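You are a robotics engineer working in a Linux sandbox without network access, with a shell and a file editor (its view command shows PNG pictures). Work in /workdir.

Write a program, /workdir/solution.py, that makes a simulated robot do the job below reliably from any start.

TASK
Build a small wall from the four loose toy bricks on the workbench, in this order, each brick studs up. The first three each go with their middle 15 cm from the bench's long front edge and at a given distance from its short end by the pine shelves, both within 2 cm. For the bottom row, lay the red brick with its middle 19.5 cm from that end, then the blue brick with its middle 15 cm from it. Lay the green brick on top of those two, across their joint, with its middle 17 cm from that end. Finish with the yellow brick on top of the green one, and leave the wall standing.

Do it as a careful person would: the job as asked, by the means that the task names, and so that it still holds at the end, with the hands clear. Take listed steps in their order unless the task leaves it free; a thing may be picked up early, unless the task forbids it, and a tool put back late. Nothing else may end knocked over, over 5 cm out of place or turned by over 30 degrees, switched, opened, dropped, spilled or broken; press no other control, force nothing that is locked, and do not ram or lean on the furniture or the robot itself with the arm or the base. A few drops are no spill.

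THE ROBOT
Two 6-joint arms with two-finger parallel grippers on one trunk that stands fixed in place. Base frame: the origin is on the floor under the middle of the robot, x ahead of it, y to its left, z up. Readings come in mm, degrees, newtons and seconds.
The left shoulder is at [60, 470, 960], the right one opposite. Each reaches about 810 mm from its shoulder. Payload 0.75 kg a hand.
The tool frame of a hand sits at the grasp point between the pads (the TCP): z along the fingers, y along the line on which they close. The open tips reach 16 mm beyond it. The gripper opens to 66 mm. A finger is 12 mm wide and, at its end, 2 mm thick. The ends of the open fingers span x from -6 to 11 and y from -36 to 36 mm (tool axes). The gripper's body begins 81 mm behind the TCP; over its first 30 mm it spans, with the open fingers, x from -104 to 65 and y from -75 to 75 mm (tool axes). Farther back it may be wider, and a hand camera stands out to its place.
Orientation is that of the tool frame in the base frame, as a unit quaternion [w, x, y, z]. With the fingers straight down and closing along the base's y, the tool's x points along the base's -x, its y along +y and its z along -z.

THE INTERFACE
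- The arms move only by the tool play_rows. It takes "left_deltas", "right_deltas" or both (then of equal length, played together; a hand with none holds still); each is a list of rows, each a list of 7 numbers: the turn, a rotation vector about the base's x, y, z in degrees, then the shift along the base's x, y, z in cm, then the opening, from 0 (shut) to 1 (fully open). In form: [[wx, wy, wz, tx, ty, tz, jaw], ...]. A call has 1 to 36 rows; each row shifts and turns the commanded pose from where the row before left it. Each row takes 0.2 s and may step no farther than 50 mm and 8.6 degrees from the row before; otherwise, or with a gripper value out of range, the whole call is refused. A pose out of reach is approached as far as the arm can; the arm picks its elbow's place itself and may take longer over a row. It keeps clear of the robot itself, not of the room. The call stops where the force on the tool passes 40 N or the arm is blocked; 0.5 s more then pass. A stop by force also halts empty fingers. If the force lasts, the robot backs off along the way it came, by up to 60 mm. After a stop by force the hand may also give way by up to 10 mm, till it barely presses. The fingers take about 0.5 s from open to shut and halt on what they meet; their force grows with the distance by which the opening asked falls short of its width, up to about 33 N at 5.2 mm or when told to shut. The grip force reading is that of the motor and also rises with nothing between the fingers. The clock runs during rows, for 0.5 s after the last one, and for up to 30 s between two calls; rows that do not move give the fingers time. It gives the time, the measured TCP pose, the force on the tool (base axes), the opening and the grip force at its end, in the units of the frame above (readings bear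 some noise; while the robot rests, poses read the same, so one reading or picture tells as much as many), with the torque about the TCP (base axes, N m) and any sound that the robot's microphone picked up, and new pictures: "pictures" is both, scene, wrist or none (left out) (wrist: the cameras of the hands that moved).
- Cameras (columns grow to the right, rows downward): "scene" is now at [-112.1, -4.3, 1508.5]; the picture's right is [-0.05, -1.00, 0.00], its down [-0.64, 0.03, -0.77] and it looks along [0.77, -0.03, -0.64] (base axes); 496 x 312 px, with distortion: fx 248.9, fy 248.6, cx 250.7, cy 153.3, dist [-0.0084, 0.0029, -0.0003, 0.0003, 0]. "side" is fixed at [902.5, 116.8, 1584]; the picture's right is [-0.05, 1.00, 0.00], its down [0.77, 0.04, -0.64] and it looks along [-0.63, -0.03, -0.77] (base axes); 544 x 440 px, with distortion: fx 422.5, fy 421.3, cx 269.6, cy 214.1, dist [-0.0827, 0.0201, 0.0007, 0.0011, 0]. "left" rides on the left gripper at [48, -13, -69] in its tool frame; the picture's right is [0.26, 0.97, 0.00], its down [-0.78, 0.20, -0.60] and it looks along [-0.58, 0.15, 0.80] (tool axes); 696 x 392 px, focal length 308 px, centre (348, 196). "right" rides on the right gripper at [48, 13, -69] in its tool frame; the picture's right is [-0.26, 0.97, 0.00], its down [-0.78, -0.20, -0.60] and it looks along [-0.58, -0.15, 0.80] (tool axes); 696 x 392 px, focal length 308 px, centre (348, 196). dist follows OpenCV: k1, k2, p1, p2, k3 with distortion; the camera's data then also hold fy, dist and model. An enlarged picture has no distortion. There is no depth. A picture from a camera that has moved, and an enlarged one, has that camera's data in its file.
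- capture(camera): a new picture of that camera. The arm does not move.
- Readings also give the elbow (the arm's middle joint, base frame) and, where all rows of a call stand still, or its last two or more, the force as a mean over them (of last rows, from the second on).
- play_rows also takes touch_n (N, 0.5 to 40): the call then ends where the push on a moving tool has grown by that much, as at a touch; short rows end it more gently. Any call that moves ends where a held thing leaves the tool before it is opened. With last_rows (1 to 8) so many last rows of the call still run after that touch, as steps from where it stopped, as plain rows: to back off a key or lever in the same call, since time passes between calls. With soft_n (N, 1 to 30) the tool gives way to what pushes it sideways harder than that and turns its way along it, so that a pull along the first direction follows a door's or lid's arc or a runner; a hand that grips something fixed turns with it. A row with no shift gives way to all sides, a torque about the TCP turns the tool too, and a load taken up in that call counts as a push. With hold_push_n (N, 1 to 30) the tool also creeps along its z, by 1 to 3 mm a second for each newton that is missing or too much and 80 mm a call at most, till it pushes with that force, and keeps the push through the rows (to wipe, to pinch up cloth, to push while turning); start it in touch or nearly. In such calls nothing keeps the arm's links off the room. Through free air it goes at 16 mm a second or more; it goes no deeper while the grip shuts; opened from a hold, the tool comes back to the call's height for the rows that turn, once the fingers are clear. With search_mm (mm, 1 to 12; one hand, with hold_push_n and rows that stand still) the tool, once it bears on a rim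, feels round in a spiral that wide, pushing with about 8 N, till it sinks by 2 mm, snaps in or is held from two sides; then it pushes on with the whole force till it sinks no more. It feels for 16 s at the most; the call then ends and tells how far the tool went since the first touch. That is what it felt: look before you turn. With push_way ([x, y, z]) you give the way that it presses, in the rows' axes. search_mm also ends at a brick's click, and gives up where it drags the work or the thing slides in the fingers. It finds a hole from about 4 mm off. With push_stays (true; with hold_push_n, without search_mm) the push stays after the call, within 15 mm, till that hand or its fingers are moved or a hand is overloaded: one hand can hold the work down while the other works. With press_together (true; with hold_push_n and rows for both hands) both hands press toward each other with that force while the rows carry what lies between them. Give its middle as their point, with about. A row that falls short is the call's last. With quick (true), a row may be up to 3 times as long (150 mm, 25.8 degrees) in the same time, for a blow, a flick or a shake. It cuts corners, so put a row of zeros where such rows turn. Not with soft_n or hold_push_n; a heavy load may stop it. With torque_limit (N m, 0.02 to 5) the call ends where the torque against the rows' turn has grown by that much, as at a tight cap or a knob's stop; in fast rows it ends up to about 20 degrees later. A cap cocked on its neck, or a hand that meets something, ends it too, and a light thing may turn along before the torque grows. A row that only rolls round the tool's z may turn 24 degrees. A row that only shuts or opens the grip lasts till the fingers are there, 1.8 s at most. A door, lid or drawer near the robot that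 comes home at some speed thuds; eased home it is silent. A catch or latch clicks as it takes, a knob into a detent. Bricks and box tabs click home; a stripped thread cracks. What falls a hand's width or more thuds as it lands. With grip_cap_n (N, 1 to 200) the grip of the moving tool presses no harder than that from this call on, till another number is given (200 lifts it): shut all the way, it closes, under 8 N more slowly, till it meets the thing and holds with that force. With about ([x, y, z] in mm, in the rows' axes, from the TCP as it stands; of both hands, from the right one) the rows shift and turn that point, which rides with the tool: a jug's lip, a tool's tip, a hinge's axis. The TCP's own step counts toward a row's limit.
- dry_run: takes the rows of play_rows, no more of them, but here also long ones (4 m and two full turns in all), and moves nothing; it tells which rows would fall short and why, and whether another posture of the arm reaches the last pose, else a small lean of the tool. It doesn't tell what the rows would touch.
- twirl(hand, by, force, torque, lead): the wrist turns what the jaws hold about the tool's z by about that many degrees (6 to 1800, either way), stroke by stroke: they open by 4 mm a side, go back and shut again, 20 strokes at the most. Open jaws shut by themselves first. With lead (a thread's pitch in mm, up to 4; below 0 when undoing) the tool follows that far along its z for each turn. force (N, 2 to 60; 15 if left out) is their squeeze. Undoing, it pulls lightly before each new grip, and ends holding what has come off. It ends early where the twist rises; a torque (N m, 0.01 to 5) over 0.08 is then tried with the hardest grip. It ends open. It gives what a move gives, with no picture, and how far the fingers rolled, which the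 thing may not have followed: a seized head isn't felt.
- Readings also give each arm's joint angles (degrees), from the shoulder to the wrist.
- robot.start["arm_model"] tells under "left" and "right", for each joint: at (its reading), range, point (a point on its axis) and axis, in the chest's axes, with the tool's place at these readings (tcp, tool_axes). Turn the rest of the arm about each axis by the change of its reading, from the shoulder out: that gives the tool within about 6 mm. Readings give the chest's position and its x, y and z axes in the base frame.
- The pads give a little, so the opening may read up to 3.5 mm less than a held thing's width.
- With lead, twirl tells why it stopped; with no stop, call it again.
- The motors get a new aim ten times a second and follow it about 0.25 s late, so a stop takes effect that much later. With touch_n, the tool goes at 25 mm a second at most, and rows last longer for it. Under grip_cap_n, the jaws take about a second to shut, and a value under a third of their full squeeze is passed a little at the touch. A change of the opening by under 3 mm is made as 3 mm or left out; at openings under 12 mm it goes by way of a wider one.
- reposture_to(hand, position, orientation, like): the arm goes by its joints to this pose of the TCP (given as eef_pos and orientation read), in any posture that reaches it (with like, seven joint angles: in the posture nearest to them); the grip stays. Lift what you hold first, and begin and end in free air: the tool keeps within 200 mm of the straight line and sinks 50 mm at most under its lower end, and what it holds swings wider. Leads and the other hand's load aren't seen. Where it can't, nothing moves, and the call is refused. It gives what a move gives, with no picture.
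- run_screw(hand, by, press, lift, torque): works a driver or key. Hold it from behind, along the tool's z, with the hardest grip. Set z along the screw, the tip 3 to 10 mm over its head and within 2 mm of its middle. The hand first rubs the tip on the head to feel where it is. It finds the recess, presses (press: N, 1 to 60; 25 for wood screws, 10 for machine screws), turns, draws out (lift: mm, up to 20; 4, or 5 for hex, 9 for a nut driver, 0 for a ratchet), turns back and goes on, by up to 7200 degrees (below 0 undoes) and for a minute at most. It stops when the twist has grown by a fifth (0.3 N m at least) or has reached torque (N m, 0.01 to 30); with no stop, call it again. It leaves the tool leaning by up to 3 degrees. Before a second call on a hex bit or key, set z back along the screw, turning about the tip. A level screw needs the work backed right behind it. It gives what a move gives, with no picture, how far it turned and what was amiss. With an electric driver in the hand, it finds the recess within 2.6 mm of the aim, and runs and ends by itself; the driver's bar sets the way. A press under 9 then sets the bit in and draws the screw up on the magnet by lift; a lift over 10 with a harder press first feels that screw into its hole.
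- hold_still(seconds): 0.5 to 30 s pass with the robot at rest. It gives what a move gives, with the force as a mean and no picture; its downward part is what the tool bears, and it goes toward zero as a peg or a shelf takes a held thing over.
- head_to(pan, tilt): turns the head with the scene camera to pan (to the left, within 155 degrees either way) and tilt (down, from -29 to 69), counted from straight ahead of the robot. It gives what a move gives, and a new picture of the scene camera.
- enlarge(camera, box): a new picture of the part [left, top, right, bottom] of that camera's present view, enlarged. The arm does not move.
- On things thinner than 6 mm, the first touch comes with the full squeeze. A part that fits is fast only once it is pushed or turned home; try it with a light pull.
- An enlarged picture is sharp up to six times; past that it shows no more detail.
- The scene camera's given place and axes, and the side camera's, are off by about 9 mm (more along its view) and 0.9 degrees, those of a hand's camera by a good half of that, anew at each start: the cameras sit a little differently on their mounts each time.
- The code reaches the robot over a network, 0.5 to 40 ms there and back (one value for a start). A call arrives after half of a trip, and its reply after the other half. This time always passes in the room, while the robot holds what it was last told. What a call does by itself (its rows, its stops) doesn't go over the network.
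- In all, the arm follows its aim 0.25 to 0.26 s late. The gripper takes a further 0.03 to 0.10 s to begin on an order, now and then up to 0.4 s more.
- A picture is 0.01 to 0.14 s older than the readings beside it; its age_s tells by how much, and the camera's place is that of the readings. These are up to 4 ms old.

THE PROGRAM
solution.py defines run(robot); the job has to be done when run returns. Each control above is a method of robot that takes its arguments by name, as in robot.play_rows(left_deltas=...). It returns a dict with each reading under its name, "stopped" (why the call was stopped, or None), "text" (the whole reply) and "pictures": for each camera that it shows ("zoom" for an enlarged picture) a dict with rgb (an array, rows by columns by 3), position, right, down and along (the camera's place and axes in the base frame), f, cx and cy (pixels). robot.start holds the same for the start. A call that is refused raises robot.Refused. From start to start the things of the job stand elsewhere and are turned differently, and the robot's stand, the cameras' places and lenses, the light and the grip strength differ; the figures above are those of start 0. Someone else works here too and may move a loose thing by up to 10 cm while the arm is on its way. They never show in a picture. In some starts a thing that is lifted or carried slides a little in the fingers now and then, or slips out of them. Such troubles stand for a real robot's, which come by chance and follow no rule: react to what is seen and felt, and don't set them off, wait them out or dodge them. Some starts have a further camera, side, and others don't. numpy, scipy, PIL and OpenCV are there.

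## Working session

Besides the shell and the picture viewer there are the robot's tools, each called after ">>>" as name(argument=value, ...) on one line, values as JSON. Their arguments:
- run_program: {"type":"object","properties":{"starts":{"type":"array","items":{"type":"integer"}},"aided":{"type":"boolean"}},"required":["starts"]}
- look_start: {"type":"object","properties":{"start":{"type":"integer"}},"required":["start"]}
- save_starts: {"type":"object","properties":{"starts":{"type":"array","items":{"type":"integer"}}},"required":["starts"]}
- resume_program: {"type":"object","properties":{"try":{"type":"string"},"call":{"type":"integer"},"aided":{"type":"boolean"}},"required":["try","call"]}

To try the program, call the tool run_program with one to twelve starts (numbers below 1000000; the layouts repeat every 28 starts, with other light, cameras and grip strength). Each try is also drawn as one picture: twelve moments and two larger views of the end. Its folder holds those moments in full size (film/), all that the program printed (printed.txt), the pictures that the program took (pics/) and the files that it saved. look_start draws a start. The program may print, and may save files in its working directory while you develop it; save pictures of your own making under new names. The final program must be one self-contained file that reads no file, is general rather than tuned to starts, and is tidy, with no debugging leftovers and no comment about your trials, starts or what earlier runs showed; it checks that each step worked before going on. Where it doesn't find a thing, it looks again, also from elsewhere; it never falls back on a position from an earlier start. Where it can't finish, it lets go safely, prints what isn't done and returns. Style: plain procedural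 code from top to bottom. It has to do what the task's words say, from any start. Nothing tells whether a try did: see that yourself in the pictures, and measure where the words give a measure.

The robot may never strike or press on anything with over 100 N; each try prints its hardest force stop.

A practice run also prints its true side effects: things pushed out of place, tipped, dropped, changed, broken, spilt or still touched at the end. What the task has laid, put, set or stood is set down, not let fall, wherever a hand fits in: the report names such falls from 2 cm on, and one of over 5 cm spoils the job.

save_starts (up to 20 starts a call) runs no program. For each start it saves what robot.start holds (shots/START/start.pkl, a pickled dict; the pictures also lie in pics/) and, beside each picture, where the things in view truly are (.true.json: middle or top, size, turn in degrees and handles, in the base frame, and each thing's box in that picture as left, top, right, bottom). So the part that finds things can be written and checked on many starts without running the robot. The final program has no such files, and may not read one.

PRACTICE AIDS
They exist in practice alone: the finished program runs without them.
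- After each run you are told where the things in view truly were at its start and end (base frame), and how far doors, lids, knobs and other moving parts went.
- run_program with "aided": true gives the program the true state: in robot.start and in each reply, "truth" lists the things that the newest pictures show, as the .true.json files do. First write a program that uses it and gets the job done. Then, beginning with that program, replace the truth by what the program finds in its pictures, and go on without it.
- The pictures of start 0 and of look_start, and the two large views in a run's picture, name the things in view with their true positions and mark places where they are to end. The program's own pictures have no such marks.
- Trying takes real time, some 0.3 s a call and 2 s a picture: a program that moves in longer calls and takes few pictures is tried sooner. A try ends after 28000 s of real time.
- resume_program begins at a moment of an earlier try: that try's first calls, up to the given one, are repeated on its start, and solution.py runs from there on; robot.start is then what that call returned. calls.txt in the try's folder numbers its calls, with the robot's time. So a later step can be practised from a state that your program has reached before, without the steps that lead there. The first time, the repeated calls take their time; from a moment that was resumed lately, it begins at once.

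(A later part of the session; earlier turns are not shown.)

View /workdir/my/t1.png

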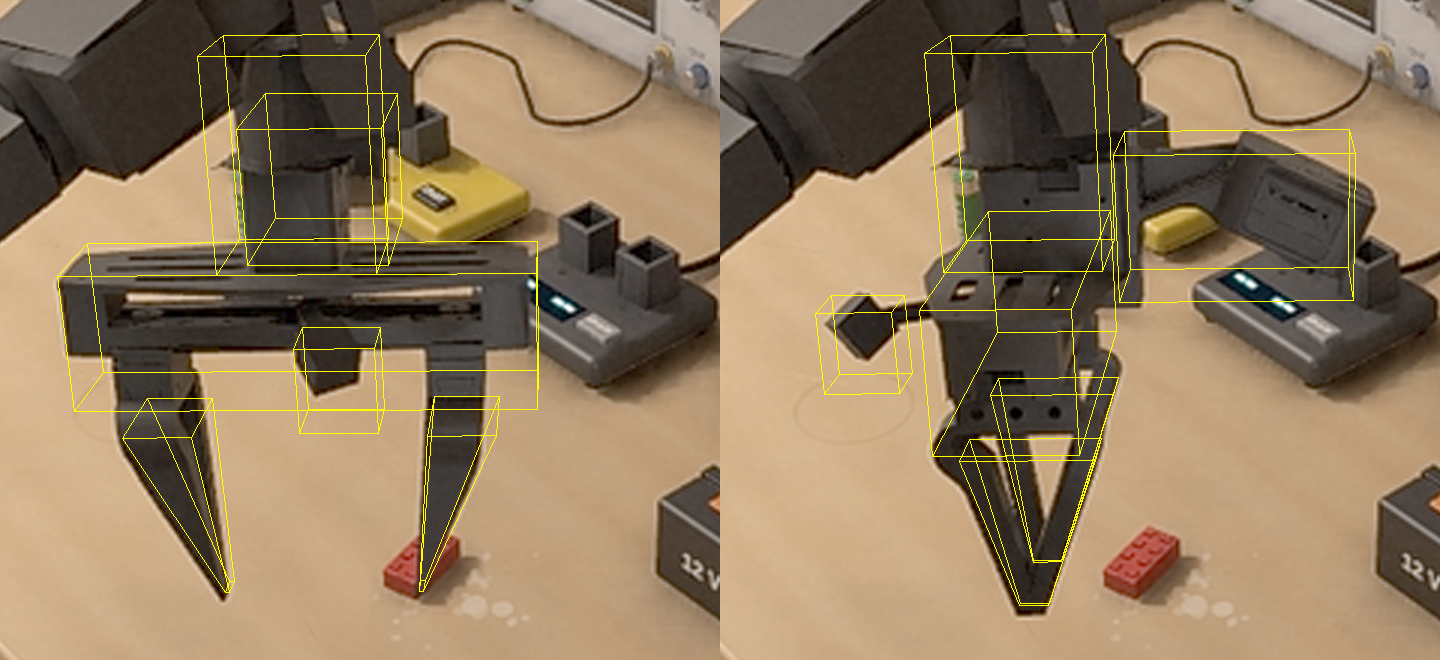

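```bash
cd /workdir && ls && wc -l my/parts/* && cat my/parts/00_head.py my/parts/10_geom.py my/parts/20_vision.py
```

```text
my
pics
runs
shots
solution.py
start0
   40 my/parts/00_head.py
  107 my/parts/10_geom.py
  202 my/parts/20_vision.py
  172 my/parts/30_state.py
  196 my/parts/40_survey.py
  153 my/parts/50_motion.py
  203 my/parts/60_plan.py
  199 my/parts/70_task.py
   39 my/parts/90_debug.py
 1311 total
"""Builds a small wall from four toy bricks on the workbench.

The head camera finds the bench's corner, the bricks and the clutter. One Kalman filter holds
their places together with the errors of the head and of the arms' joints, and every picture
refines it. The main loop looks at what lies where, plans one move of one brick (to the wall,
out of the way, or to a spot where it can be gripped better), makes it, and looks again.
"""
import itertools

import cv2
import numpy as np
from numpy.linalg import inv, norm, solve
from scipy.spatial.transform import Rotation

# The task: order, distances from the bench's short end and front edge, and row of each brick.
COLOURS = ("red", "blue", "green", "yellow")
FROM_END = dict(red=195.0, blue=150.0, green=170.0, yellow=170.0)
FROM_FRONT = 150.0
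ROW = dict(red=0, blue=0, green=1, yellow=2)
JOINT = 8.0  # room for a fingertip between the two bottom bricks

# A brick's frame lies in the middle of its underside, x along it and z toward the studs.
LENGTH, WIDTH, HEIGHT, BODY, STUD, PITCH = 40.0, 20.0, 14.0, 11.9, 5.0, 10.0
MIDDLE = np.array([0, 0, HEIGHT / 2])

USUAL_BENCH_HEIGHT = 850.0  # a first guess only; the height is measured
CLUTTER_HEIGHT = 55.0
MAP_SIZE, MAP_RIM = (760, 600), 150  # the plan of the bench top, and how far it extends past the edges
TIP = np.array([4.0, 0.0, 14.0])  # the point between the fingertips, in the tool frame
FULL_OPENING = 66.0
JAW_ROOM = 13.0  # how much wider than the brick the fingers come down
EXTRA_MOVE = 2.5  # what the planner counts for putting a brick down and gripping it anew
# Where friction and weight leave each joint, relative to its command, after moving up or down.
JOINT_LAG = np.array([[-0.13, 0.4, -0.05, -0.12, -0.2, -0.17], [0.12, 2.7, 0.8, 0.12, 0.3, 0.17]])

# The filter's state: joint and tool errors of each arm, the head camera's error,
# the bench's corner (x, y, z, yaw), and each brick's offset from where it was last put or found.
SIZES = dict(left=12, right=12, head=6, bench=4, red=6, blue=6, green=6, yellow=6)
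SLOT = dict(zip(SIZES, np.split(np.arange(sum(SIZES.values())), np.cumsum(list(SIZES.values())))))


# ---------------------------------------------------------------- geometry
# Poses are 4 x 4 matrices, lengths are in mm and angles in degrees.

def rotation(vector):
    return cv2.Rodrigues(np.radians(np.asarray(vector, float)))[0]


def rotation_vector(matrix):
    return Rotation.from_matrix(matrix[:3, :3]).as_rotvec(degrees=True)


def pose(place=(0, 0, 0), turn=None):
    result = np.eye(4)
    result[:3, 3] = place
    if turn is not None:
        result[:3, :3] = turn
    return result


def flat_pose(x, y, z, yaw):
    return pose((x, y, z), rotation((0, 0, yaw)))


def yaw_of(matrix):
    return np.degrees(np.arctan2(matrix[1, 0], matrix[0, 0]))


def lean_of(matrix):
    return np.degrees(np.arccos(np.clip(matrix[2, 2], -1, 1)))


def wrap(angle, period=360):
    return (angle + period / 2) % period - period / 2


def apply(matrix, points):
    return np.asarray(points, float) @ matrix[:3, :3].T + matrix[:3, 3]


def shifted(matrix, shift):
    return pose(shift) @ matrix


def nudged(matrix, change):
    """The pose after a shift and a turn (six numbers) in its own axes."""
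    return matrix @ pose(change[:3], rotation(change[3:]))


def difference(start, end):
    """The six numbers with which nudged() takes start to end."""
    step = inv(start) @ end
    return np.r_[step[:3, 3], rotation_vector(step)]


def ramp(value, low, high):
    return np.clip((value - low) / (high - low), 0, 1)


def box(low, high):
    return np.array(list(itertools.product(*zip(low, high))), float)


def solid(pieces):
    """Faces and edges of a body made of convex pieces whose 8 corners are ordered as in box()."""
    faces = [(0, 1, 3, 2), (4, 5, 7, 6), (0, 1, 5, 4), (2, 3, 7, 6), (0, 2, 6, 4), (1, 3, 7, 5)]
    corners = np.array(pieces, float)
    quads = corners[:, faces]
    normals = np.cross(quads[:, :, 2] - quads[:, :, 0], quads[:, :, 3] - quads[:, :, 1])
    normals /= norm(normals, axis=2, keepdims=True)
    normals *= np.sign(np.sum(normals * (quads.mean(2) - corners.mean(1, keepdims=True)), 2, keepdims=True))
    ends, sides = [], []
    for a, b in itertools.combinations(range(6), 2):
        shared = sorted(set(faces[a]) & set(faces[b]))
        if shared:
            ends.extend(corners[:, shared])
            sides.extend(normals[:, [a, b]])
    return dict(corners=corners, normals=normals, offsets=np.sum(normals * quads.mean(2), 2),
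                ends=np.array(ends), sides=np.array(sides))


def brick_solid():
    studs = [box((x - STUD / 2, y - STUD / 2, BODY), (x + STUD / 2, y + STUD / 2, HEIGHT))
             for x in PITCH * np.array([-1.5, -0.5, 0.5, 1.5]) for y in PITCH * np.array([-0.5, 0.5])]
    return solid([box((-LENGTH / 2, -WIDTH / 2, 0), (LENGTH / 2, WIDTH / 2, BODY))] + studs)


def is_hidden(points, eye, body):
    """Which points the body hides from the eye, all in the body's frame."""
    height = np.einsum("pfk,nk->npf", body["normals"], points) - body["offsets"] + 0.05
    slope = np.einsum("pfk,nk->npf", body["normals"], eye - points)
    crossing = -height / np.where(np.abs(slope) < 1e-9, 1e-9, slope)
    enters = np.where(slope < 0, crossing, 0).max(2).clip(0)
    leaves = np.where(slope < 0, 1, crossing).min(2).clip(max=1)
    return (enters < leaves).any(1)


def finger_pieces(opening, length, margin=0.0):
    """The last stretch of each wedge-shaped finger, in the tool frame."""
    return [[(x + dx * back, side * (opening / 2 + y + dy * back), TIP[2] - back)
             for x, dx in ((-1 - margin, -0.354), (9 + margin, 0.197))
             for y, dy in ((0, 0.095), (1.6 + margin, 0.445))
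             for back in (length, -margin)] for side in (1, -1)]


BRICK = brick_solid()


# ---------------------------------------------------------------- pictures

def camera_pose(picture):
    axes = np.array([picture["right"], picture["down"], picture["along"]], float).T
    return pose(picture["position"], Rotation.from_matrix(axes).as_matrix())


def make_view(picture):
    """A picture with its lens and, for each pixel, how much it looks like each brick and like wood."""
    rgb = cv2.GaussianBlur(np.asarray(picture["rgb"], np.float32), (0, 0), 0.7)
    hue, saturation, value = cv2.split(cv2.cvtColor(rgb / 255, cv2.COLOR_RGB2HSV))
    hue = np.where(hue > 300, hue - 360, hue)
    woody = (hue > 20) & (hue < 45) & (saturation > 0.15) & (saturation < 0.68) & (value > 0.3) & (value < 0.98)
    wood = float(np.median(hue[woody])) if woody.sum() > 500 else 32.0
    vivid = ramp(saturation * value, 0.03, 0.07) * ramp(saturation + 0.3 * value, 0.28, 0.38)
    bands = dict(red=(-35, -25, wood - 23, wood - 16), yellow=(wood + 3, wood + 7, 62, 70),
                 green=(60, 80, 170, 185), blue=(180, 195, 255, 275), wood=(wood - 9, wood - 6, wood + 5, wood + 8))
    like = {name: (vivid * ramp(hue, a, b) * ramp(hue, d, c)).astype(np.float32)
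            for name, (a, b, c, d) in bands.items()}
    return dict(rgb=rgb, like=like, value=value, f=float(picture["f"]), size=rgb.shape[1::-1],
                centre=np.array([picture["cx"], picture["cy"]], float) - 0.5)


def project(view, points):
    return view["f"] * points[..., :2] / np.maximum(points[..., 2:], 1) + view["centre"]


def rays(view, pixels):
    flat = (np.asarray(pixels, float) - view["centre"]) / view["f"]
    return np.concatenate([flat, np.ones_like(flat[..., :1])], -1)


def in_picture(view, pixels, margin=0):
    return np.all((pixels >= margin) & (pixels <= np.array(view["size"]) - 1 - margin), -1)


def sample(image, pixels):
    grid = pixels.reshape(len(pixels), -1, 2).astype(np.float32)
    values = cv2.remap(image, grid, None, cv2.INTER_LINEAR, borderMode=cv2.BORDER_REPLICATE)
    return values.reshape(pixels.shape[:-1] + image.shape[2:])


def silhouette(view, body, where):
    """The pixels that a body covers; where is its pose in the camera's frame."""
    mask = np.zeros(view["size"][::-1], np.uint8)
    for piece in apply(where, body["corners"]):
        if piece[:, 2].min() > 5:
            hull = cv2.convexHull(np.round(16 * project(view, piece)).astype(np.int32))
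            cv2.fillConvexPoly(mask, hull, 1, shift=4)
    return mask


def edge_points(view, body, where, others=()):
    """Points on the body's visible edges, their normals in the picture, and which are on its outline."""
    eye = inv(where)[:3, 3]
    facing = np.einsum("esk,ek->es", body["sides"], eye - body["ends"][:, 0]) > 0
    points, normals = [np.zeros((0, 3))], [np.zeros((0, 2))]
    for start, end in body["ends"][facing.any(1)]:
        a, b = project(view, apply(where, [start, end]))
        length = norm(b - a)
        if length > 4:
            count = int(min(length / 4, 2 + norm(end - start) / 1.5))
            points.append(start + np.outer((np.arange(count) + 1) / (count + 1), end - start))
            normals.append(np.tile([(a[1] - b[1]) / length, (b[0] - a[0]) / length], (count, 1)))
    points, normals = np.vstack(points), np.vstack(normals)
    seen = apply(where, points)
    keep = in_picture(view, project(view, seen), 3) & (seen[:, 2] > 10) & ~is_hidden(points, eye, body)
    for other, place in others:
        back = inv(place)
        keep &= ~is_hidden(apply(back, seen), back[:3, 3], other)
    points, normals, seen = points[keep], normals[keep], seen[keep]
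    aside = 1.5 * np.c_[normals, np.zeros(len(normals))] * seen[:, 2:] / view["f"]
    before, after = (is_hidden(apply(inv(where), 3 * (seen + way * aside)), eye, body) for way in (-1, 1))
    return points, np.where((after & ~before)[:, None], -normals, normals), before != after


def find_edges(view, like, pixels, normals, outline, reach):
    """How far along each normal the body's edge lies in the picture, and how clear it is (0 to 1)."""
    steps = np.arange(-int(reach) - 5, int(reach) + 6)
    along = normals[:, ::-1] * (1, -1)
    grid = (pixels[:, None, None] + steps[:, None, None] * normals[:, None, None]
            + np.array([-1.5, 0, 1.5])[:, None] * along[:, None, None])
    colours, likeness = sample(view["rgb"], grid).mean(2), sample(like, grid).mean(2)
    change = colours[:, 5:-3] - colours[:, 3:-5]
    strength = norm(change - 0.5 * change.mean(2, keepdims=True), axis=2)
    count = strength.shape[1]
    inside = sum(likeness[:, k:k + count] for k in (0, 1, 2)) / 3
    outside = sum(likeness[:, k:k + count] for k in (6, 7, 8)) / 3
    fitting = np.where(outline[:, None], np.maximum(inside - outside, 0.1 * inside), np.minimum(inside, outside))
    peaks = (strength[:, 1:-1] >= strength[:, :-2]) & (strength[:, 1:-1] > strength[:, 2:])
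    clear = (fitting * strength / (strength + 6))[:, 1:-1] * peaks
    best = np.argmax(clear * (1 - 0.4 * (steps[5:-5] / (reach + 1)) ** 2), 1)
    rows = np.arange(len(best))
    left, top, right = (strength[rows, best + k] for k in range(3))
    between = np.clip(0.5 * (right - left) / np.maximum(2 * top - left - right, 1e-6), -0.5, 0.5)
    return steps[5:-5][best] + between, clear[rows, best]


def pose_slopes(view, where, points, normals):
    """How each edge point moves along its normal, in pixels, as the body is nudged."""
    seen = apply(where, points)
    pull = np.c_[normals, -np.sum(normals * seen[:, :2], 1) / seen[:, 2]] * view["f"] / seen[:, 2:]
    pull = pull @ where[:3, :3]
    return np.c_[pull, np.radians(np.cross(points, pull))]


def fit_brick(view, colour, guess, doubt, others=(), reaches=(4, 3, 2, 1.5, 1, 0.7, 0.5, 0.5)):
    """Fits the brick's edges to the picture, starting from a guess with six standard deviations.

    Gives its pose in the camera's frame, the information that the picture holds about that pose
    and the share of its outline that was found, or None."""
    where, prior = guess, np.diag(1 / np.square(np.asarray(doubt, float)))
    for reach in reaches:
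        points, normals, outline = edge_points(view, BRICK, where, others)
        if outline.sum() < 10:
            return None
        if reach > 1:
            points, normals, outline = points[outline], normals[outline], outline[outline]
        span = max(2.0, reach * view["f"] / where[2, 3])
        pixels = project(view, apply(where, points))
        gaps, clear = find_edges(view, view["like"][colour], pixels, normals, outline, span)
        slopes, step = pose_slopes(view, where, points, normals), np.zeros(6)
        for _ in range(4):
            misses = gaps - slopes @ step
            weights = clear / (1 + (misses / (0.3 * span)) ** 2) * min(1, 60 / len(gaps)) / (0.3 * span) ** 2
            information = slopes.T @ (weights[:, None] * slopes)
            step = solve(information + prior, slopes.T @ (weights * gaps) + prior @ difference(where, guess))
        where = nudged(where, step)
    found = (clear > 0.2) & (np.abs(misses) < max(1.2, 0.6 * span))
    return dict(pose=where, information=information, share=found[outline].mean(), count=found[outline].sum())


def search_brick(view, colour, guess, doubt, others=(), turns=(0,)):
    """Slides the brick's silhouette over the picture near the guess, then fits its edges there."""
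    free = np.ones(view["size"][::-1], np.float32)
    for other, place in others:
        if norm(apply(place, other["corners"].mean((0, 1)))) < norm(apply(guess, MIDDLE)):
            free[silhouette(view, other, place) > 0] = 0
    middle = apply(guess, MIDDLE)
    if middle[2] < 30 or not in_picture(view, project(view, middle), -40):
        return None
    scale = view["f"] / middle[2]
    half, reach = int(36 * scale), int(3 * max(doubt[:3]) * scale) + 2
    corner = np.round(project(view, middle)) - half
    size = (2 * (half + reach),) * 2
    cut = np.c_[np.eye(2), reach - corner]
    like, free = (cv2.warpAffine(image, cut, size) for image in (view["like"][colour] * free, free))
    window = dict(view, centre=view["centre"] - corner, size=(2 * half, 2 * half))
    best = (0.15, None, None)
    for turn in turns:
        turned = nudged(guess, (0, 0, 0, 0, 0, turn))
        inner = silhouette(window, BRICK, turned).astype(np.float32)
        wider = cv2.dilate(inner, np.ones((2 * int(4 * scale) + 1,) * 2, np.uint8))
        score = (cv2.matchTemplate(like, 3 * inner - wider, cv2.TM_CCORR)
                 - cv2.matchTemplate(free, inner, cv2.TM_CCORR)) / max(inner.sum(), 1)
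        _, top, _, spot = cv2.minMaxLoc(score)
        if top > best[0]:
            best = (top, turned, project(view, middle) + np.array(spot) - reach)
    _, where, target = best
    if where is None:
        return None
    spread = np.diag(np.r_[np.square(doubt[:3]), 0, 0, 0])
    for _ in range(3):
        slopes = pose_slopes(view, where, np.array([MIDDLE, MIDDLE]), np.eye(2))
        miss = target - project(view, apply(where, MIDDLE))
        where = nudged(where, spread @ slopes.T @ solve(slopes @ spread @ slopes.T, miss))
    fit = fit_brick(view, colour, where, doubt, others)
    return fit if fit and fit["share"] > 0.6 and fit["count"] >= 12 else None


def fit_fingers(shots, guess):
    """The tool's pose in its camera's frame, from views of the dark fingers at several openings."""
    def tips(view, opening, where):
        points, normals, outline = edge_points(view, solid(finger_pieces(opening, 30)), where)
        keep = outline & (points[:, 2] > TIP[2] - 26)
        return points[keep], normals[keep]

    darks = [ramp(view["value"] / np.percentile(view["value"], 75), 0.6, 0.4).astype(np.float32) for view, _ in shots]
    trials = np.array(list(itertools.product(np.arange(-18, 19, 1.5), repeat=3)))
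    score = -1e-4 * np.sum(trials ** 2, 1)
    for (view, opening), dark in zip(shots, darks):
        points, normals = tips(view, opening, guess)
        pixels = project(view, apply(guess, points + trials[:, None]))
        dark = cv2.GaussianBlur(dark, (0, 0), 3)
        score += (sample(dark, pixels - 5 * normals) - sample(dark, pixels + 5 * normals)).mean(1)
    where = guess @ pose(trials[np.argmax(score)])
    prior = np.diag(1 / np.square([6, 6, 6, 0.3, 0.3, 0.3]))
    for span in (10, 7, 5, 3, 2, 2):
        information, pull, found = prior.copy(), prior @ difference(where, guess), []
        for (view, opening), dark in zip(shots, darks):
            points, normals = tips(view, opening, where)
            pixels = project(view, apply(where, points))
            gaps, clear = find_edges(view, dark, pixels, normals, np.ones(len(points), bool), span)
            slopes = pose_slopes(view, where, points, normals)
            weights = 0.3 * clear / ((0.3 * span) ** 2 + gaps ** 2)
            information += slopes.T @ (weights[:, None] * slopes)
            pull += slopes.T @ (weights * gaps)
            found.extend((clear > 0.2) & (np.abs(gaps) < 1))
        where = nudged(where, solve(information, pull))
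    return where if np.mean(found) > 0.6 else None
```

```bash
cd /workdir && cat my/parts/30_state.py my/parts/40_survey.py
```

```text
# ---------------------------------------------------------------- the arms' kinematics

def make_arm(start, hand):
    model = start["arm_model"][hand]
    chest = pose(start["chest position"], np.array(start["chest axes"]).T)
    moving = [k for k, (low, high) in enumerate(model["range"]) if high > low]
    axes = np.array(model["axis"])[moving] @ chest[:3, :3].T
    points = apply(chest, np.array(model["point"])[moving])
    tool = chest @ pose(model["tcp"], Rotation.from_matrix(np.array(model["tool_axes"]).T).as_matrix())
    at = np.array(model["at"])[moving]
    return dict(hand=hand, moving=moving, axes=axes / norm(axes, axis=1, keepdims=True), points=points,
                tool=tool, at=at, joints=at, aim=at, last_seen=at, lag=JOINT_LAG.copy(), shoulder=points[1],
                links=norm(np.diff([points[1], points[2], points[4], tool[:3, 3]], axis=0), axis=1),
                mount=inv(camera_pose(start["pictures"][hand])) @ tool, calibrated=False, parked=False,
                opening=FULL_OPENING, width=start[hand + "_gripper_width"], force=np.zeros(3), held=None, grip=None)


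def forward(arm, joints):
    """The tool's pose at these joint angles, and its shift and turn per degree of each joint."""
    chain, axes, points = np.eye(4), [], []
    for axis, point, angle in zip(arm["axes"], arm["points"], joints - arm["at"]):
        axes.append(chain[:3, :3] @ axis)
        points.append(apply(chain, point))
        turn = rotation(axis * angle)
        chain = chain @ pose(point - turn @ point, turn)
    tool = chain @ arm["tool"]
    return tool, np.vstack([np.radians(np.cross(axes, tool[:3, 3] - points)).T, np.transpose(axes)])


def pose_error(tool, target):
    return np.r_[target[:3, 3] - tool[:3, 3], rotation_vector(target[:3, :3] @ tool[:3, :3].T)]


def inverse(arm, target, joints):
    """The joint angles near the given ones that put the tool at the target, or None."""
    for _ in range(80):
        tool, slopes = forward(arm, joints)
        error = pose_error(tool, target)
        if norm(error) < 0.01:
            return joints
        step = solve(slopes.T @ slopes + 1e-3 * np.eye(6), slopes.T @ error)
        joints = joints + step * min(1, 8 / np.abs(step).max())
    return None


# ---------------------------------------------------------------- what is where

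def make_world(robot):
    doubts = np.zeros(sum(SIZES.values()))
    doubts[SLOT["left"]] = doubts[SLOT["right"]] = (1.5, 0.7, 0.8, 3, 2, 3, 1, 1, 1, 0.3, 0.3, 0.3)
    doubts[SLOT["head"]] = (5, 5, 8, 0.6, 0.6, 0.7)
    doubts[SLOT["bench"]] = (200, 200, 50, 20)
    state = np.zeros(len(doubts))
    state[SLOT["bench"][2]] = USUAL_BENCH_HEIGHT
    return dict(robot=robot, arms=[make_arm(robot.start, hand) for hand in ("left", "right")],
                state=state, spread=np.diag(doubts ** 2), bricks={}, side=None, clutter=None,
                scene=robot.start["pictures"]["scene"])


def bench_pose(state):
    """The bench's frame: origin at the corner of its top, x along the front edge, z up."""
    return flat_pose(*state[SLOT["bench"]])


def bench_height(world):
    return world["state"][SLOT["bench"][2]]


def brick_pose(world, colour, state=None):
    state = world["state"] if state is None else state
    offset, anchor = state[SLOT[colour]], world["bricks"][colour]
    return pose(anchor[:3, 3] + offset[:3] + (0, 0, state[SLOT["bench"][2]]), rotation(offset[3:]) @ anchor[:3, :3])


def tool_pose(arm, state):
    errors = state[SLOT[arm["hand"]]]
    return nudged(forward(arm, arm["joints"] + errors[:6])[0], errors[6:])


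def joints_for(world, arm, target, near):
    """The joint readings at which the tool truly is at the target, or None."""
    errors = world["state"][SLOT[arm["hand"]]]
    joints = inverse(arm, target @ inv(nudged(np.eye(4), errors[6:])), near + errors[:6])
    return None if joints is None else joints - errors[:6]


def set_brick(world, colour, where, doubts):
    """Forgets what was known of a brick and starts again from this pose."""
    world["bricks"][colour] = shifted(where, (0, 0, -bench_height(world)))
    slot = SLOT[colour]
    world["state"][slot] = world["spread"][slot] = world["spread"][:, slot] = 0
    world["spread"][slot, slot] = np.square(doubts)


def linearise(misfit, state, parts):
    miss = misfit(state)
    slopes = np.zeros((len(miss), len(state)))
    for k in np.concatenate([SLOT[part] for part in parts]):
        slopes[:, k] = (misfit(state + 0.01 * (np.arange(len(state)) == k)) - miss) / 0.01
    return miss, slopes


def correct(world, misfit, noise, parts):
    """One iterated Kalman update that drives misfit(state) to zero; refused if too surprising."""
    before, spread = world["state"], world["spread"]
    state = before
    for _ in range(3):
        miss, slopes = linearise(misfit, state, parts)
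        news = slopes @ (state - before) - miss
        weight = inv(slopes @ spread @ slopes.T + noise)
        gain = spread @ slopes.T @ weight
        state = before + gain @ news
    debug("    surprise", parts, round(news @ weight @ news, 1), news.round(1), level=2)
    if news @ weight @ news > 45:
        return False
    keep = np.eye(len(state)) - gain @ slopes
    world["state"], world["spread"] = state, keep @ spread @ keep.T + gain @ noise @ gain.T
    return True


def view_pose(view, state):
    """Where the camera of a view truly is."""
    if view["arm"] is None:
        return nudged(view["read"], state[SLOT["head"]])
    return tool_pose(view["arm"], state) @ inv(view["arm"]["mount"])


def view_parts(view):
    return ["head" if view["arm"] is None else view["arm"]["hand"], "bench"]


def on_plane(view, state, pixels, height=0.0):
    """Where the rays through these pixels meet a level plane this high over the bench."""
    camera = view_pose(view, state)
    ways = rays(view, pixels) @ camera[:3, :3].T
    drop = state[SLOT["bench"][2]] + height - camera[2, 3]
    return camera[:3, 3] + ways * drop / np.minimum(ways[..., 2:], -0.02)


def blockers(world, view, colour):
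    """What may hide a part of this brick, with poses in the camera's frame."""
    back, arm = inv(view_pose(view, world["state"])), view["arm"]
    others = [(BRICK, back @ brick_pose(world, other)) for other in world["bricks"] if other != colour]
    if arm is not None:
        others.append((solid(finger_pieces(arm["width"] - 1, 66, 0.7)), arm["mount"]))
        if arm["held"] not in (None, colour):
            others.append((BRICK, arm["mount"] @ arm["grip"]))
    return others


def brick_misfit(world, view, colour, seen):
    return lambda state: difference(seen, inv(view_pose(view, state)) @ brick_pose(world, colour, state))


def take_in(world, view, colour, fit):
    """Feeds a fitted brick into the filter."""
    ray = inv(fit["pose"])[:3, 3]
    noise = inv(fit["information"] + 1e-4 * np.eye(6)) + np.diag(np.square([0.25 + 6e-4 * norm(ray)] * 3 + [0.5] * 3))
    noise[:3, :3] += np.outer(ray, ray) * (0.004 + 0.025 * norm(ray) / view["f"]) ** 2
    return correct(world, brick_misfit(world, view, colour, fit["pose"]), noise, view_parts(view) + [colour])


def sight_brick(world, view, colour):
    """Looks for a brick where it is thought to be; tells whether it is there."""
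    guess = inv(view_pose(view, world["state"])) @ brick_pose(world, colour)
    _, slopes = linearise(brick_misfit(world, view, colour, guess), world["state"], view_parts(view) + [colour])
    doubt = np.sqrt(np.diag(slopes @ world["spread"] @ slopes.T)).clip(max=15) + (2.5, 2.5, 1.5, 1.5, 1.5, 3)
    fit = search_brick(view, colour, guess, doubt, blockers(world, view, colour))
    debug_fit(world, view, colour, fit)
    return fit is not None and take_in(world, view, colour, fit)


# ---------------------------------------------------------------- looking with the head

def turn_head(world, target):
    way = np.asarray(target, float) - world["scene"]["position"]
    pan, tilt = np.degrees([np.arctan2(way[1], way[0]), np.arctan2(-way[2], norm(way[:2]))])
    reply = world["robot"].head_to(pan=float(pan), tilt=float(np.clip(tilt, 0, 68)))
    world["scene"] = reply["pictures"]["scene"]


def head_view(world, target, focal_length):
    """An enlarged picture from the head around a point."""
    scene = world["scene"]
    size = np.array(scene["rgb"].shape[1::-1], float)
    half = size / 2 / np.clip(focal_length / scene["f"], 1.1, 6)
    seen = apply(inv(nudged(camera_pose(scene), world["state"][SLOT["head"]])), target)
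    middle = np.clip(scene["f"] * seen[:2] / seen[2] + (scene["cx"], scene["cy"]), half, size - half)
    picture = world["robot"].enlarge(camera="scene", box=np.r_[middle - half, middle + half].tolist())["pictures"]["zoom"]
    return dict(make_view(picture), arm=None, read=camera_pose(picture))


def bare_top(view):
    """The largest patch of brightly lit wood."""
    wood = view["like"]["wood"] > 0.5
    if not wood.any():
        return wood
    bright = wood & (view["value"] > 0.68 * np.percentile(view["value"][wood], 70))
    bright = cv2.morphologyEx(bright.astype(np.uint8), cv2.MORPH_OPEN, np.ones((5, 5), np.uint8))
    count, labels, stats, _ = cv2.connectedComponentsWithStats(bright)
    return labels == 1 + (np.argmax(stats[1:, cv2.CC_STAT_AREA]) if count > 1 else 0)


def rough_corner(world, view):
    """The corner of the bench top that points at the robot, and the directions of its two edges."""
    outlines, _ = cv2.findContours(bare_top(view).astype(np.uint8), cv2.RETR_EXTERNAL, cv2.CHAIN_APPROX_NONE)
    if not outlines:
        return None
    pixels = max(outlines, key=len)[:, 0]
    eye = view_pose(view, world["state"])[:2, 3]
    points = on_plane(view, world["state"], pixels[in_picture(view, pixels, 3)])[:, :2] - eye
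    points = points[norm(points, axis=1) < 1500]
    if len(points) < 100:
        return None
    lines = []
    for angle in np.radians(np.arange(0, 360, 0.5)):
        inward = np.array([np.cos(angle), np.sin(angle)])
        depths = points @ inward
        votes = np.convolve(np.histogram(depths, np.arange(0, 1500, 2))[0], [1, 1, 1], "same")
        votes[int(max(np.percentile(depths, 35), 0) / 2) + 2:] = 0
        lines.append((votes.max(), 2 * votes.argmax() + 1, inward))
    pairs = [(lines[k], lines[(k + 180 + skew) % 720]) for k in range(720) for skew in range(-8, 9)]
    first, second = max(pairs, key=lambda pair: pair[0][0] * pair[1][0])
    if min(first[0], second[0]) < 40:
        return None
    return eye + solve([first[2], second[2]], [first[1], second[1]]), first[2], second[2]


def trace_edge(world, view, corner, along, inward):
    """Two pixels on an edge of the top: the innermost strong change in brightness along it."""
    spans, depths = np.arange(30, 350, 2.0), np.arange(24, -16, -0.5)
    ground = corner + spans[:, None, None] * along + depths[:, None] * inward
    back = inv(view_pose(view, world["state"]))

    def to_pixels(flat):
        return project(view, apply(back, np.insert(flat, 2, bench_height(world), axis=-1)))

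    pixels = to_pixels(ground)
    colours, visible = sample(view["rgb"], pixels), in_picture(view, pixels).all(1)
    found = []
    for part in np.split(np.arange(len(spans)), 8):
        if visible[part].all():
            profile = np.median(colours[part], axis=0)
            change = np.r_[0, 0, norm(profile[4:] - profile[:-4], axis=1), 0, 0]
            first = np.argmax(change > max(0.35 * change.max(), 6))
            near = slice(max(first - 2, 0), first + 10)
            weights = (change[near] - 0.7 * change[near].max()).clip(1e-6)
            found.append((spans[part].mean(), np.average(depths[near], weights=weights)))
    if len(found) < 4:
        return None
    span, depth = np.transpose(found)
    lines = [np.polyfit(span[list(pair)], depth[list(pair)], 1) for pair in itertools.combinations(range(len(span)), 2)]
    good = max((np.abs(np.polyval(line, span) - depth) < 1.2 for line in lines), key=np.sum)
    if good.sum() < 4:
        return None
    ends = span[good][[0, -1]]
    return to_pixels(corner + np.outer(ends, along) + np.outer(np.polyval(np.polyfit(span[good], depth[good], 1), ends), inward))


def find_bench(world, view):
    """Measures the bench's corner; its front edge is the one along which the top runs on farther."""
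    rough = rough_corner(world, view)
    if rough is None:
        return False
    corner, along, inward = rough
    wide = dict(make_view(world["scene"]), arm=None, read=camera_pose(world["scene"]))
    top = on_plane(wide, world["state"], np.argwhere(bare_top(wide))[:, ::-1])[:, :2] - corner
    debug("extents", np.percentile(top @ along, 98), np.percentile(top @ inward, 98))
    if len(top) and np.percentile(top @ along, 98) < np.percentile(top @ inward, 98):
        along, inward = inward, along
    front, end = trace_edge(world, view, corner, along, inward), trace_edge(world, view, corner, inward, along)
    if front is None or end is None:
        return False
    world["state"][SLOT["bench"][[0, 1, 3]]] = (*corner, np.degrees(np.arctan2(along[1], along[0])))

    def misfit(state):
        points = apply(inv(bench_pose(state)), on_plane(view, state, np.vstack([front, end])))
        return np.r_[points[:2, 1], points[2:, 0]]

    if not correct(world, misfit, 0.5 * np.eye(4), view_parts(view)):
        return False
    world["side"] = np.sign(along[0] * inward[1] - along[1] * inward[0])
    return True


def on_bench(world, from_end, from_front, height=0.0, yaw=0.0):
    return bench_pose(world["state"]) @ flat_pose(from_end, world["side"] * from_front, height, yaw)


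def bench_place(world, points):
    """Distances from the short end and the front edge, and height over the top."""
    return apply(inv(bench_pose(world["state"])), points) * (1, world["side"], 1)


def overview(world):
    return head_view(world, on_bench(world, 200, 130)[:3, 3], 560)


def map_clutter(world, view):
    """A plan of the bench top, a millimetre a cell, that marks all but bare wood and the bricks."""
    hue, saturation, value = cv2.split(cv2.cvtColor(cv2.GaussianBlur(view["rgb"], (0, 0), 1) / 255, cv2.COLOR_RGB2HSV))
    top = bare_top(view)
    usual_hue, usual_saturation, usual_value = (np.median(channel[top]) for channel in (hue, saturation, value))
    off_hue = np.abs(wrap(hue - usual_hue))
    strange = ((value < 0.45 * usual_value) | ((off_hue > 9) & (value < 0.9))
               | ((off_hue > 3) & (saturation > usual_saturation + 0.06))
               | ((saturation < 0.5 * usual_saturation) & (value < usual_value))).astype(np.uint8)
    back = inv(view_pose(view, world["state"]))
    for colour in world["bricks"]:
        strange[cv2.dilate(silhouette(view, BRICK, back @ brick_pose(world, colour)), np.ones((9, 9), np.uint8)) > 0] = 0
    cells = np.stack(np.meshgrid(*(np.arange(size) - MAP_RIM for size in MAP_SIZE), [0], indexing="ij"), -1)[:, :, 0]
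    pixels = project(view, apply(back @ bench_pose(world["state"]), cells * (1, world["side"], 1)))
    plan = (sample(strange.astype(np.float32), pixels) > 0.5) | ~in_picture(view, pixels)
    plan = (plan & (cells[..., :2].min(-1) > 5)).astype(np.uint8)
    plan = cv2.morphologyEx(plan, cv2.MORPH_OPEN, np.ones((13, 13), np.uint8))
    return cv2.morphologyEx(plan, cv2.MORPH_CLOSE, np.ones((31, 31), np.uint8))


def colour_patches(world, view, colour):
    """Places on the bench, in reach, where a brick-sized patch of this colour shows; likeliest first."""
    _, _, stats, centres = cv2.connectedComponentsWithStats((view["like"][colour] > 0.5).astype(np.uint8))
    eye = view_pose(view, world["state"])[:3, 3]
    patches = []
    for area, centre in zip(stats[1:, cv2.CC_STAT_AREA], centres[1:]):
        if area < 25:
            continue
        place = on_plane(view, world["state"], centre, HEIGHT / 2)
        size = area * (norm(place - eye) / view["f"]) ** 2 / (1.1 * LENGTH * WIDTH)
        spare = max(arm["links"].sum() - norm(place - arm["shoulder"]) for arm in world["arms"])
        if 0.25 < size < 2.5 and spare > 0 and bench_place(world, place)[:2].min() > -12:
            patches.append((abs(np.log(size)) - min(spare, 100) / 200, place))
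    return [place for _, place in sorted(patches, key=lambda patch: patch[0])[:3]]


def identify_brick(world, view, colour, place):
    """Tests whether a patch of colour is the brick, and if so starts to track it there."""
    camera = view_pose(view, world["state"])
    others = blockers(world, view, colour)
    guess = inv(camera) @ pose(place - MIDDLE)
    fit = search_brick(view, colour, guess, (6, 6, 6, 3, 3, 10), others, range(0, 180, 12))
    fit = fit and fit_brick(view, colour, fit["pose"], (40, 40, 40, 6, 6, 10), others)
    debug_fit(world, view, colour, fit)
    if not fit or fit["share"] < 0.7:
        return False
    where = camera @ fit["pose"]
    where[:3, 3] = on_plane(view, world["state"], project(view, fit["pose"][:3, 3]))
    set_brick(world, colour, flat_pose(*where[:3, 3], yaw_of(where)), (100, 100, 0.1, 0.1, 0.1, 30))
    if take_in(world, view, colour, fit):
        return True
    set_brick(world, colour, where, (100, 100, 15, 20, 20, 30))
    return take_in(world, view, colour, fit)


def survey(world, close_ups=()):
    """Checks every brick with the head, finds those that are not where they were, and maps the clutter."""
    view = overview(world)
    for colour in [colour for colour in COLOURS if colour in world["bricks"]]:
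        if colour in close_ups or not sight_brick(world, view, colour):
            if not sight_brick(world, head_view(world, brick_pose(world, colour)[:3, 3], 1500), colour):
                del world["bricks"][colour]
    for colour in [colour for colour in COLOURS if colour not in world["bricks"]]:
        for place in colour_patches(world, view, colour):
            if identify_brick(world, head_view(world, place, 1500), colour, place):
                break
    world["clutter"] = map_clutter(world, view)
    debug_survey(world, view)
```

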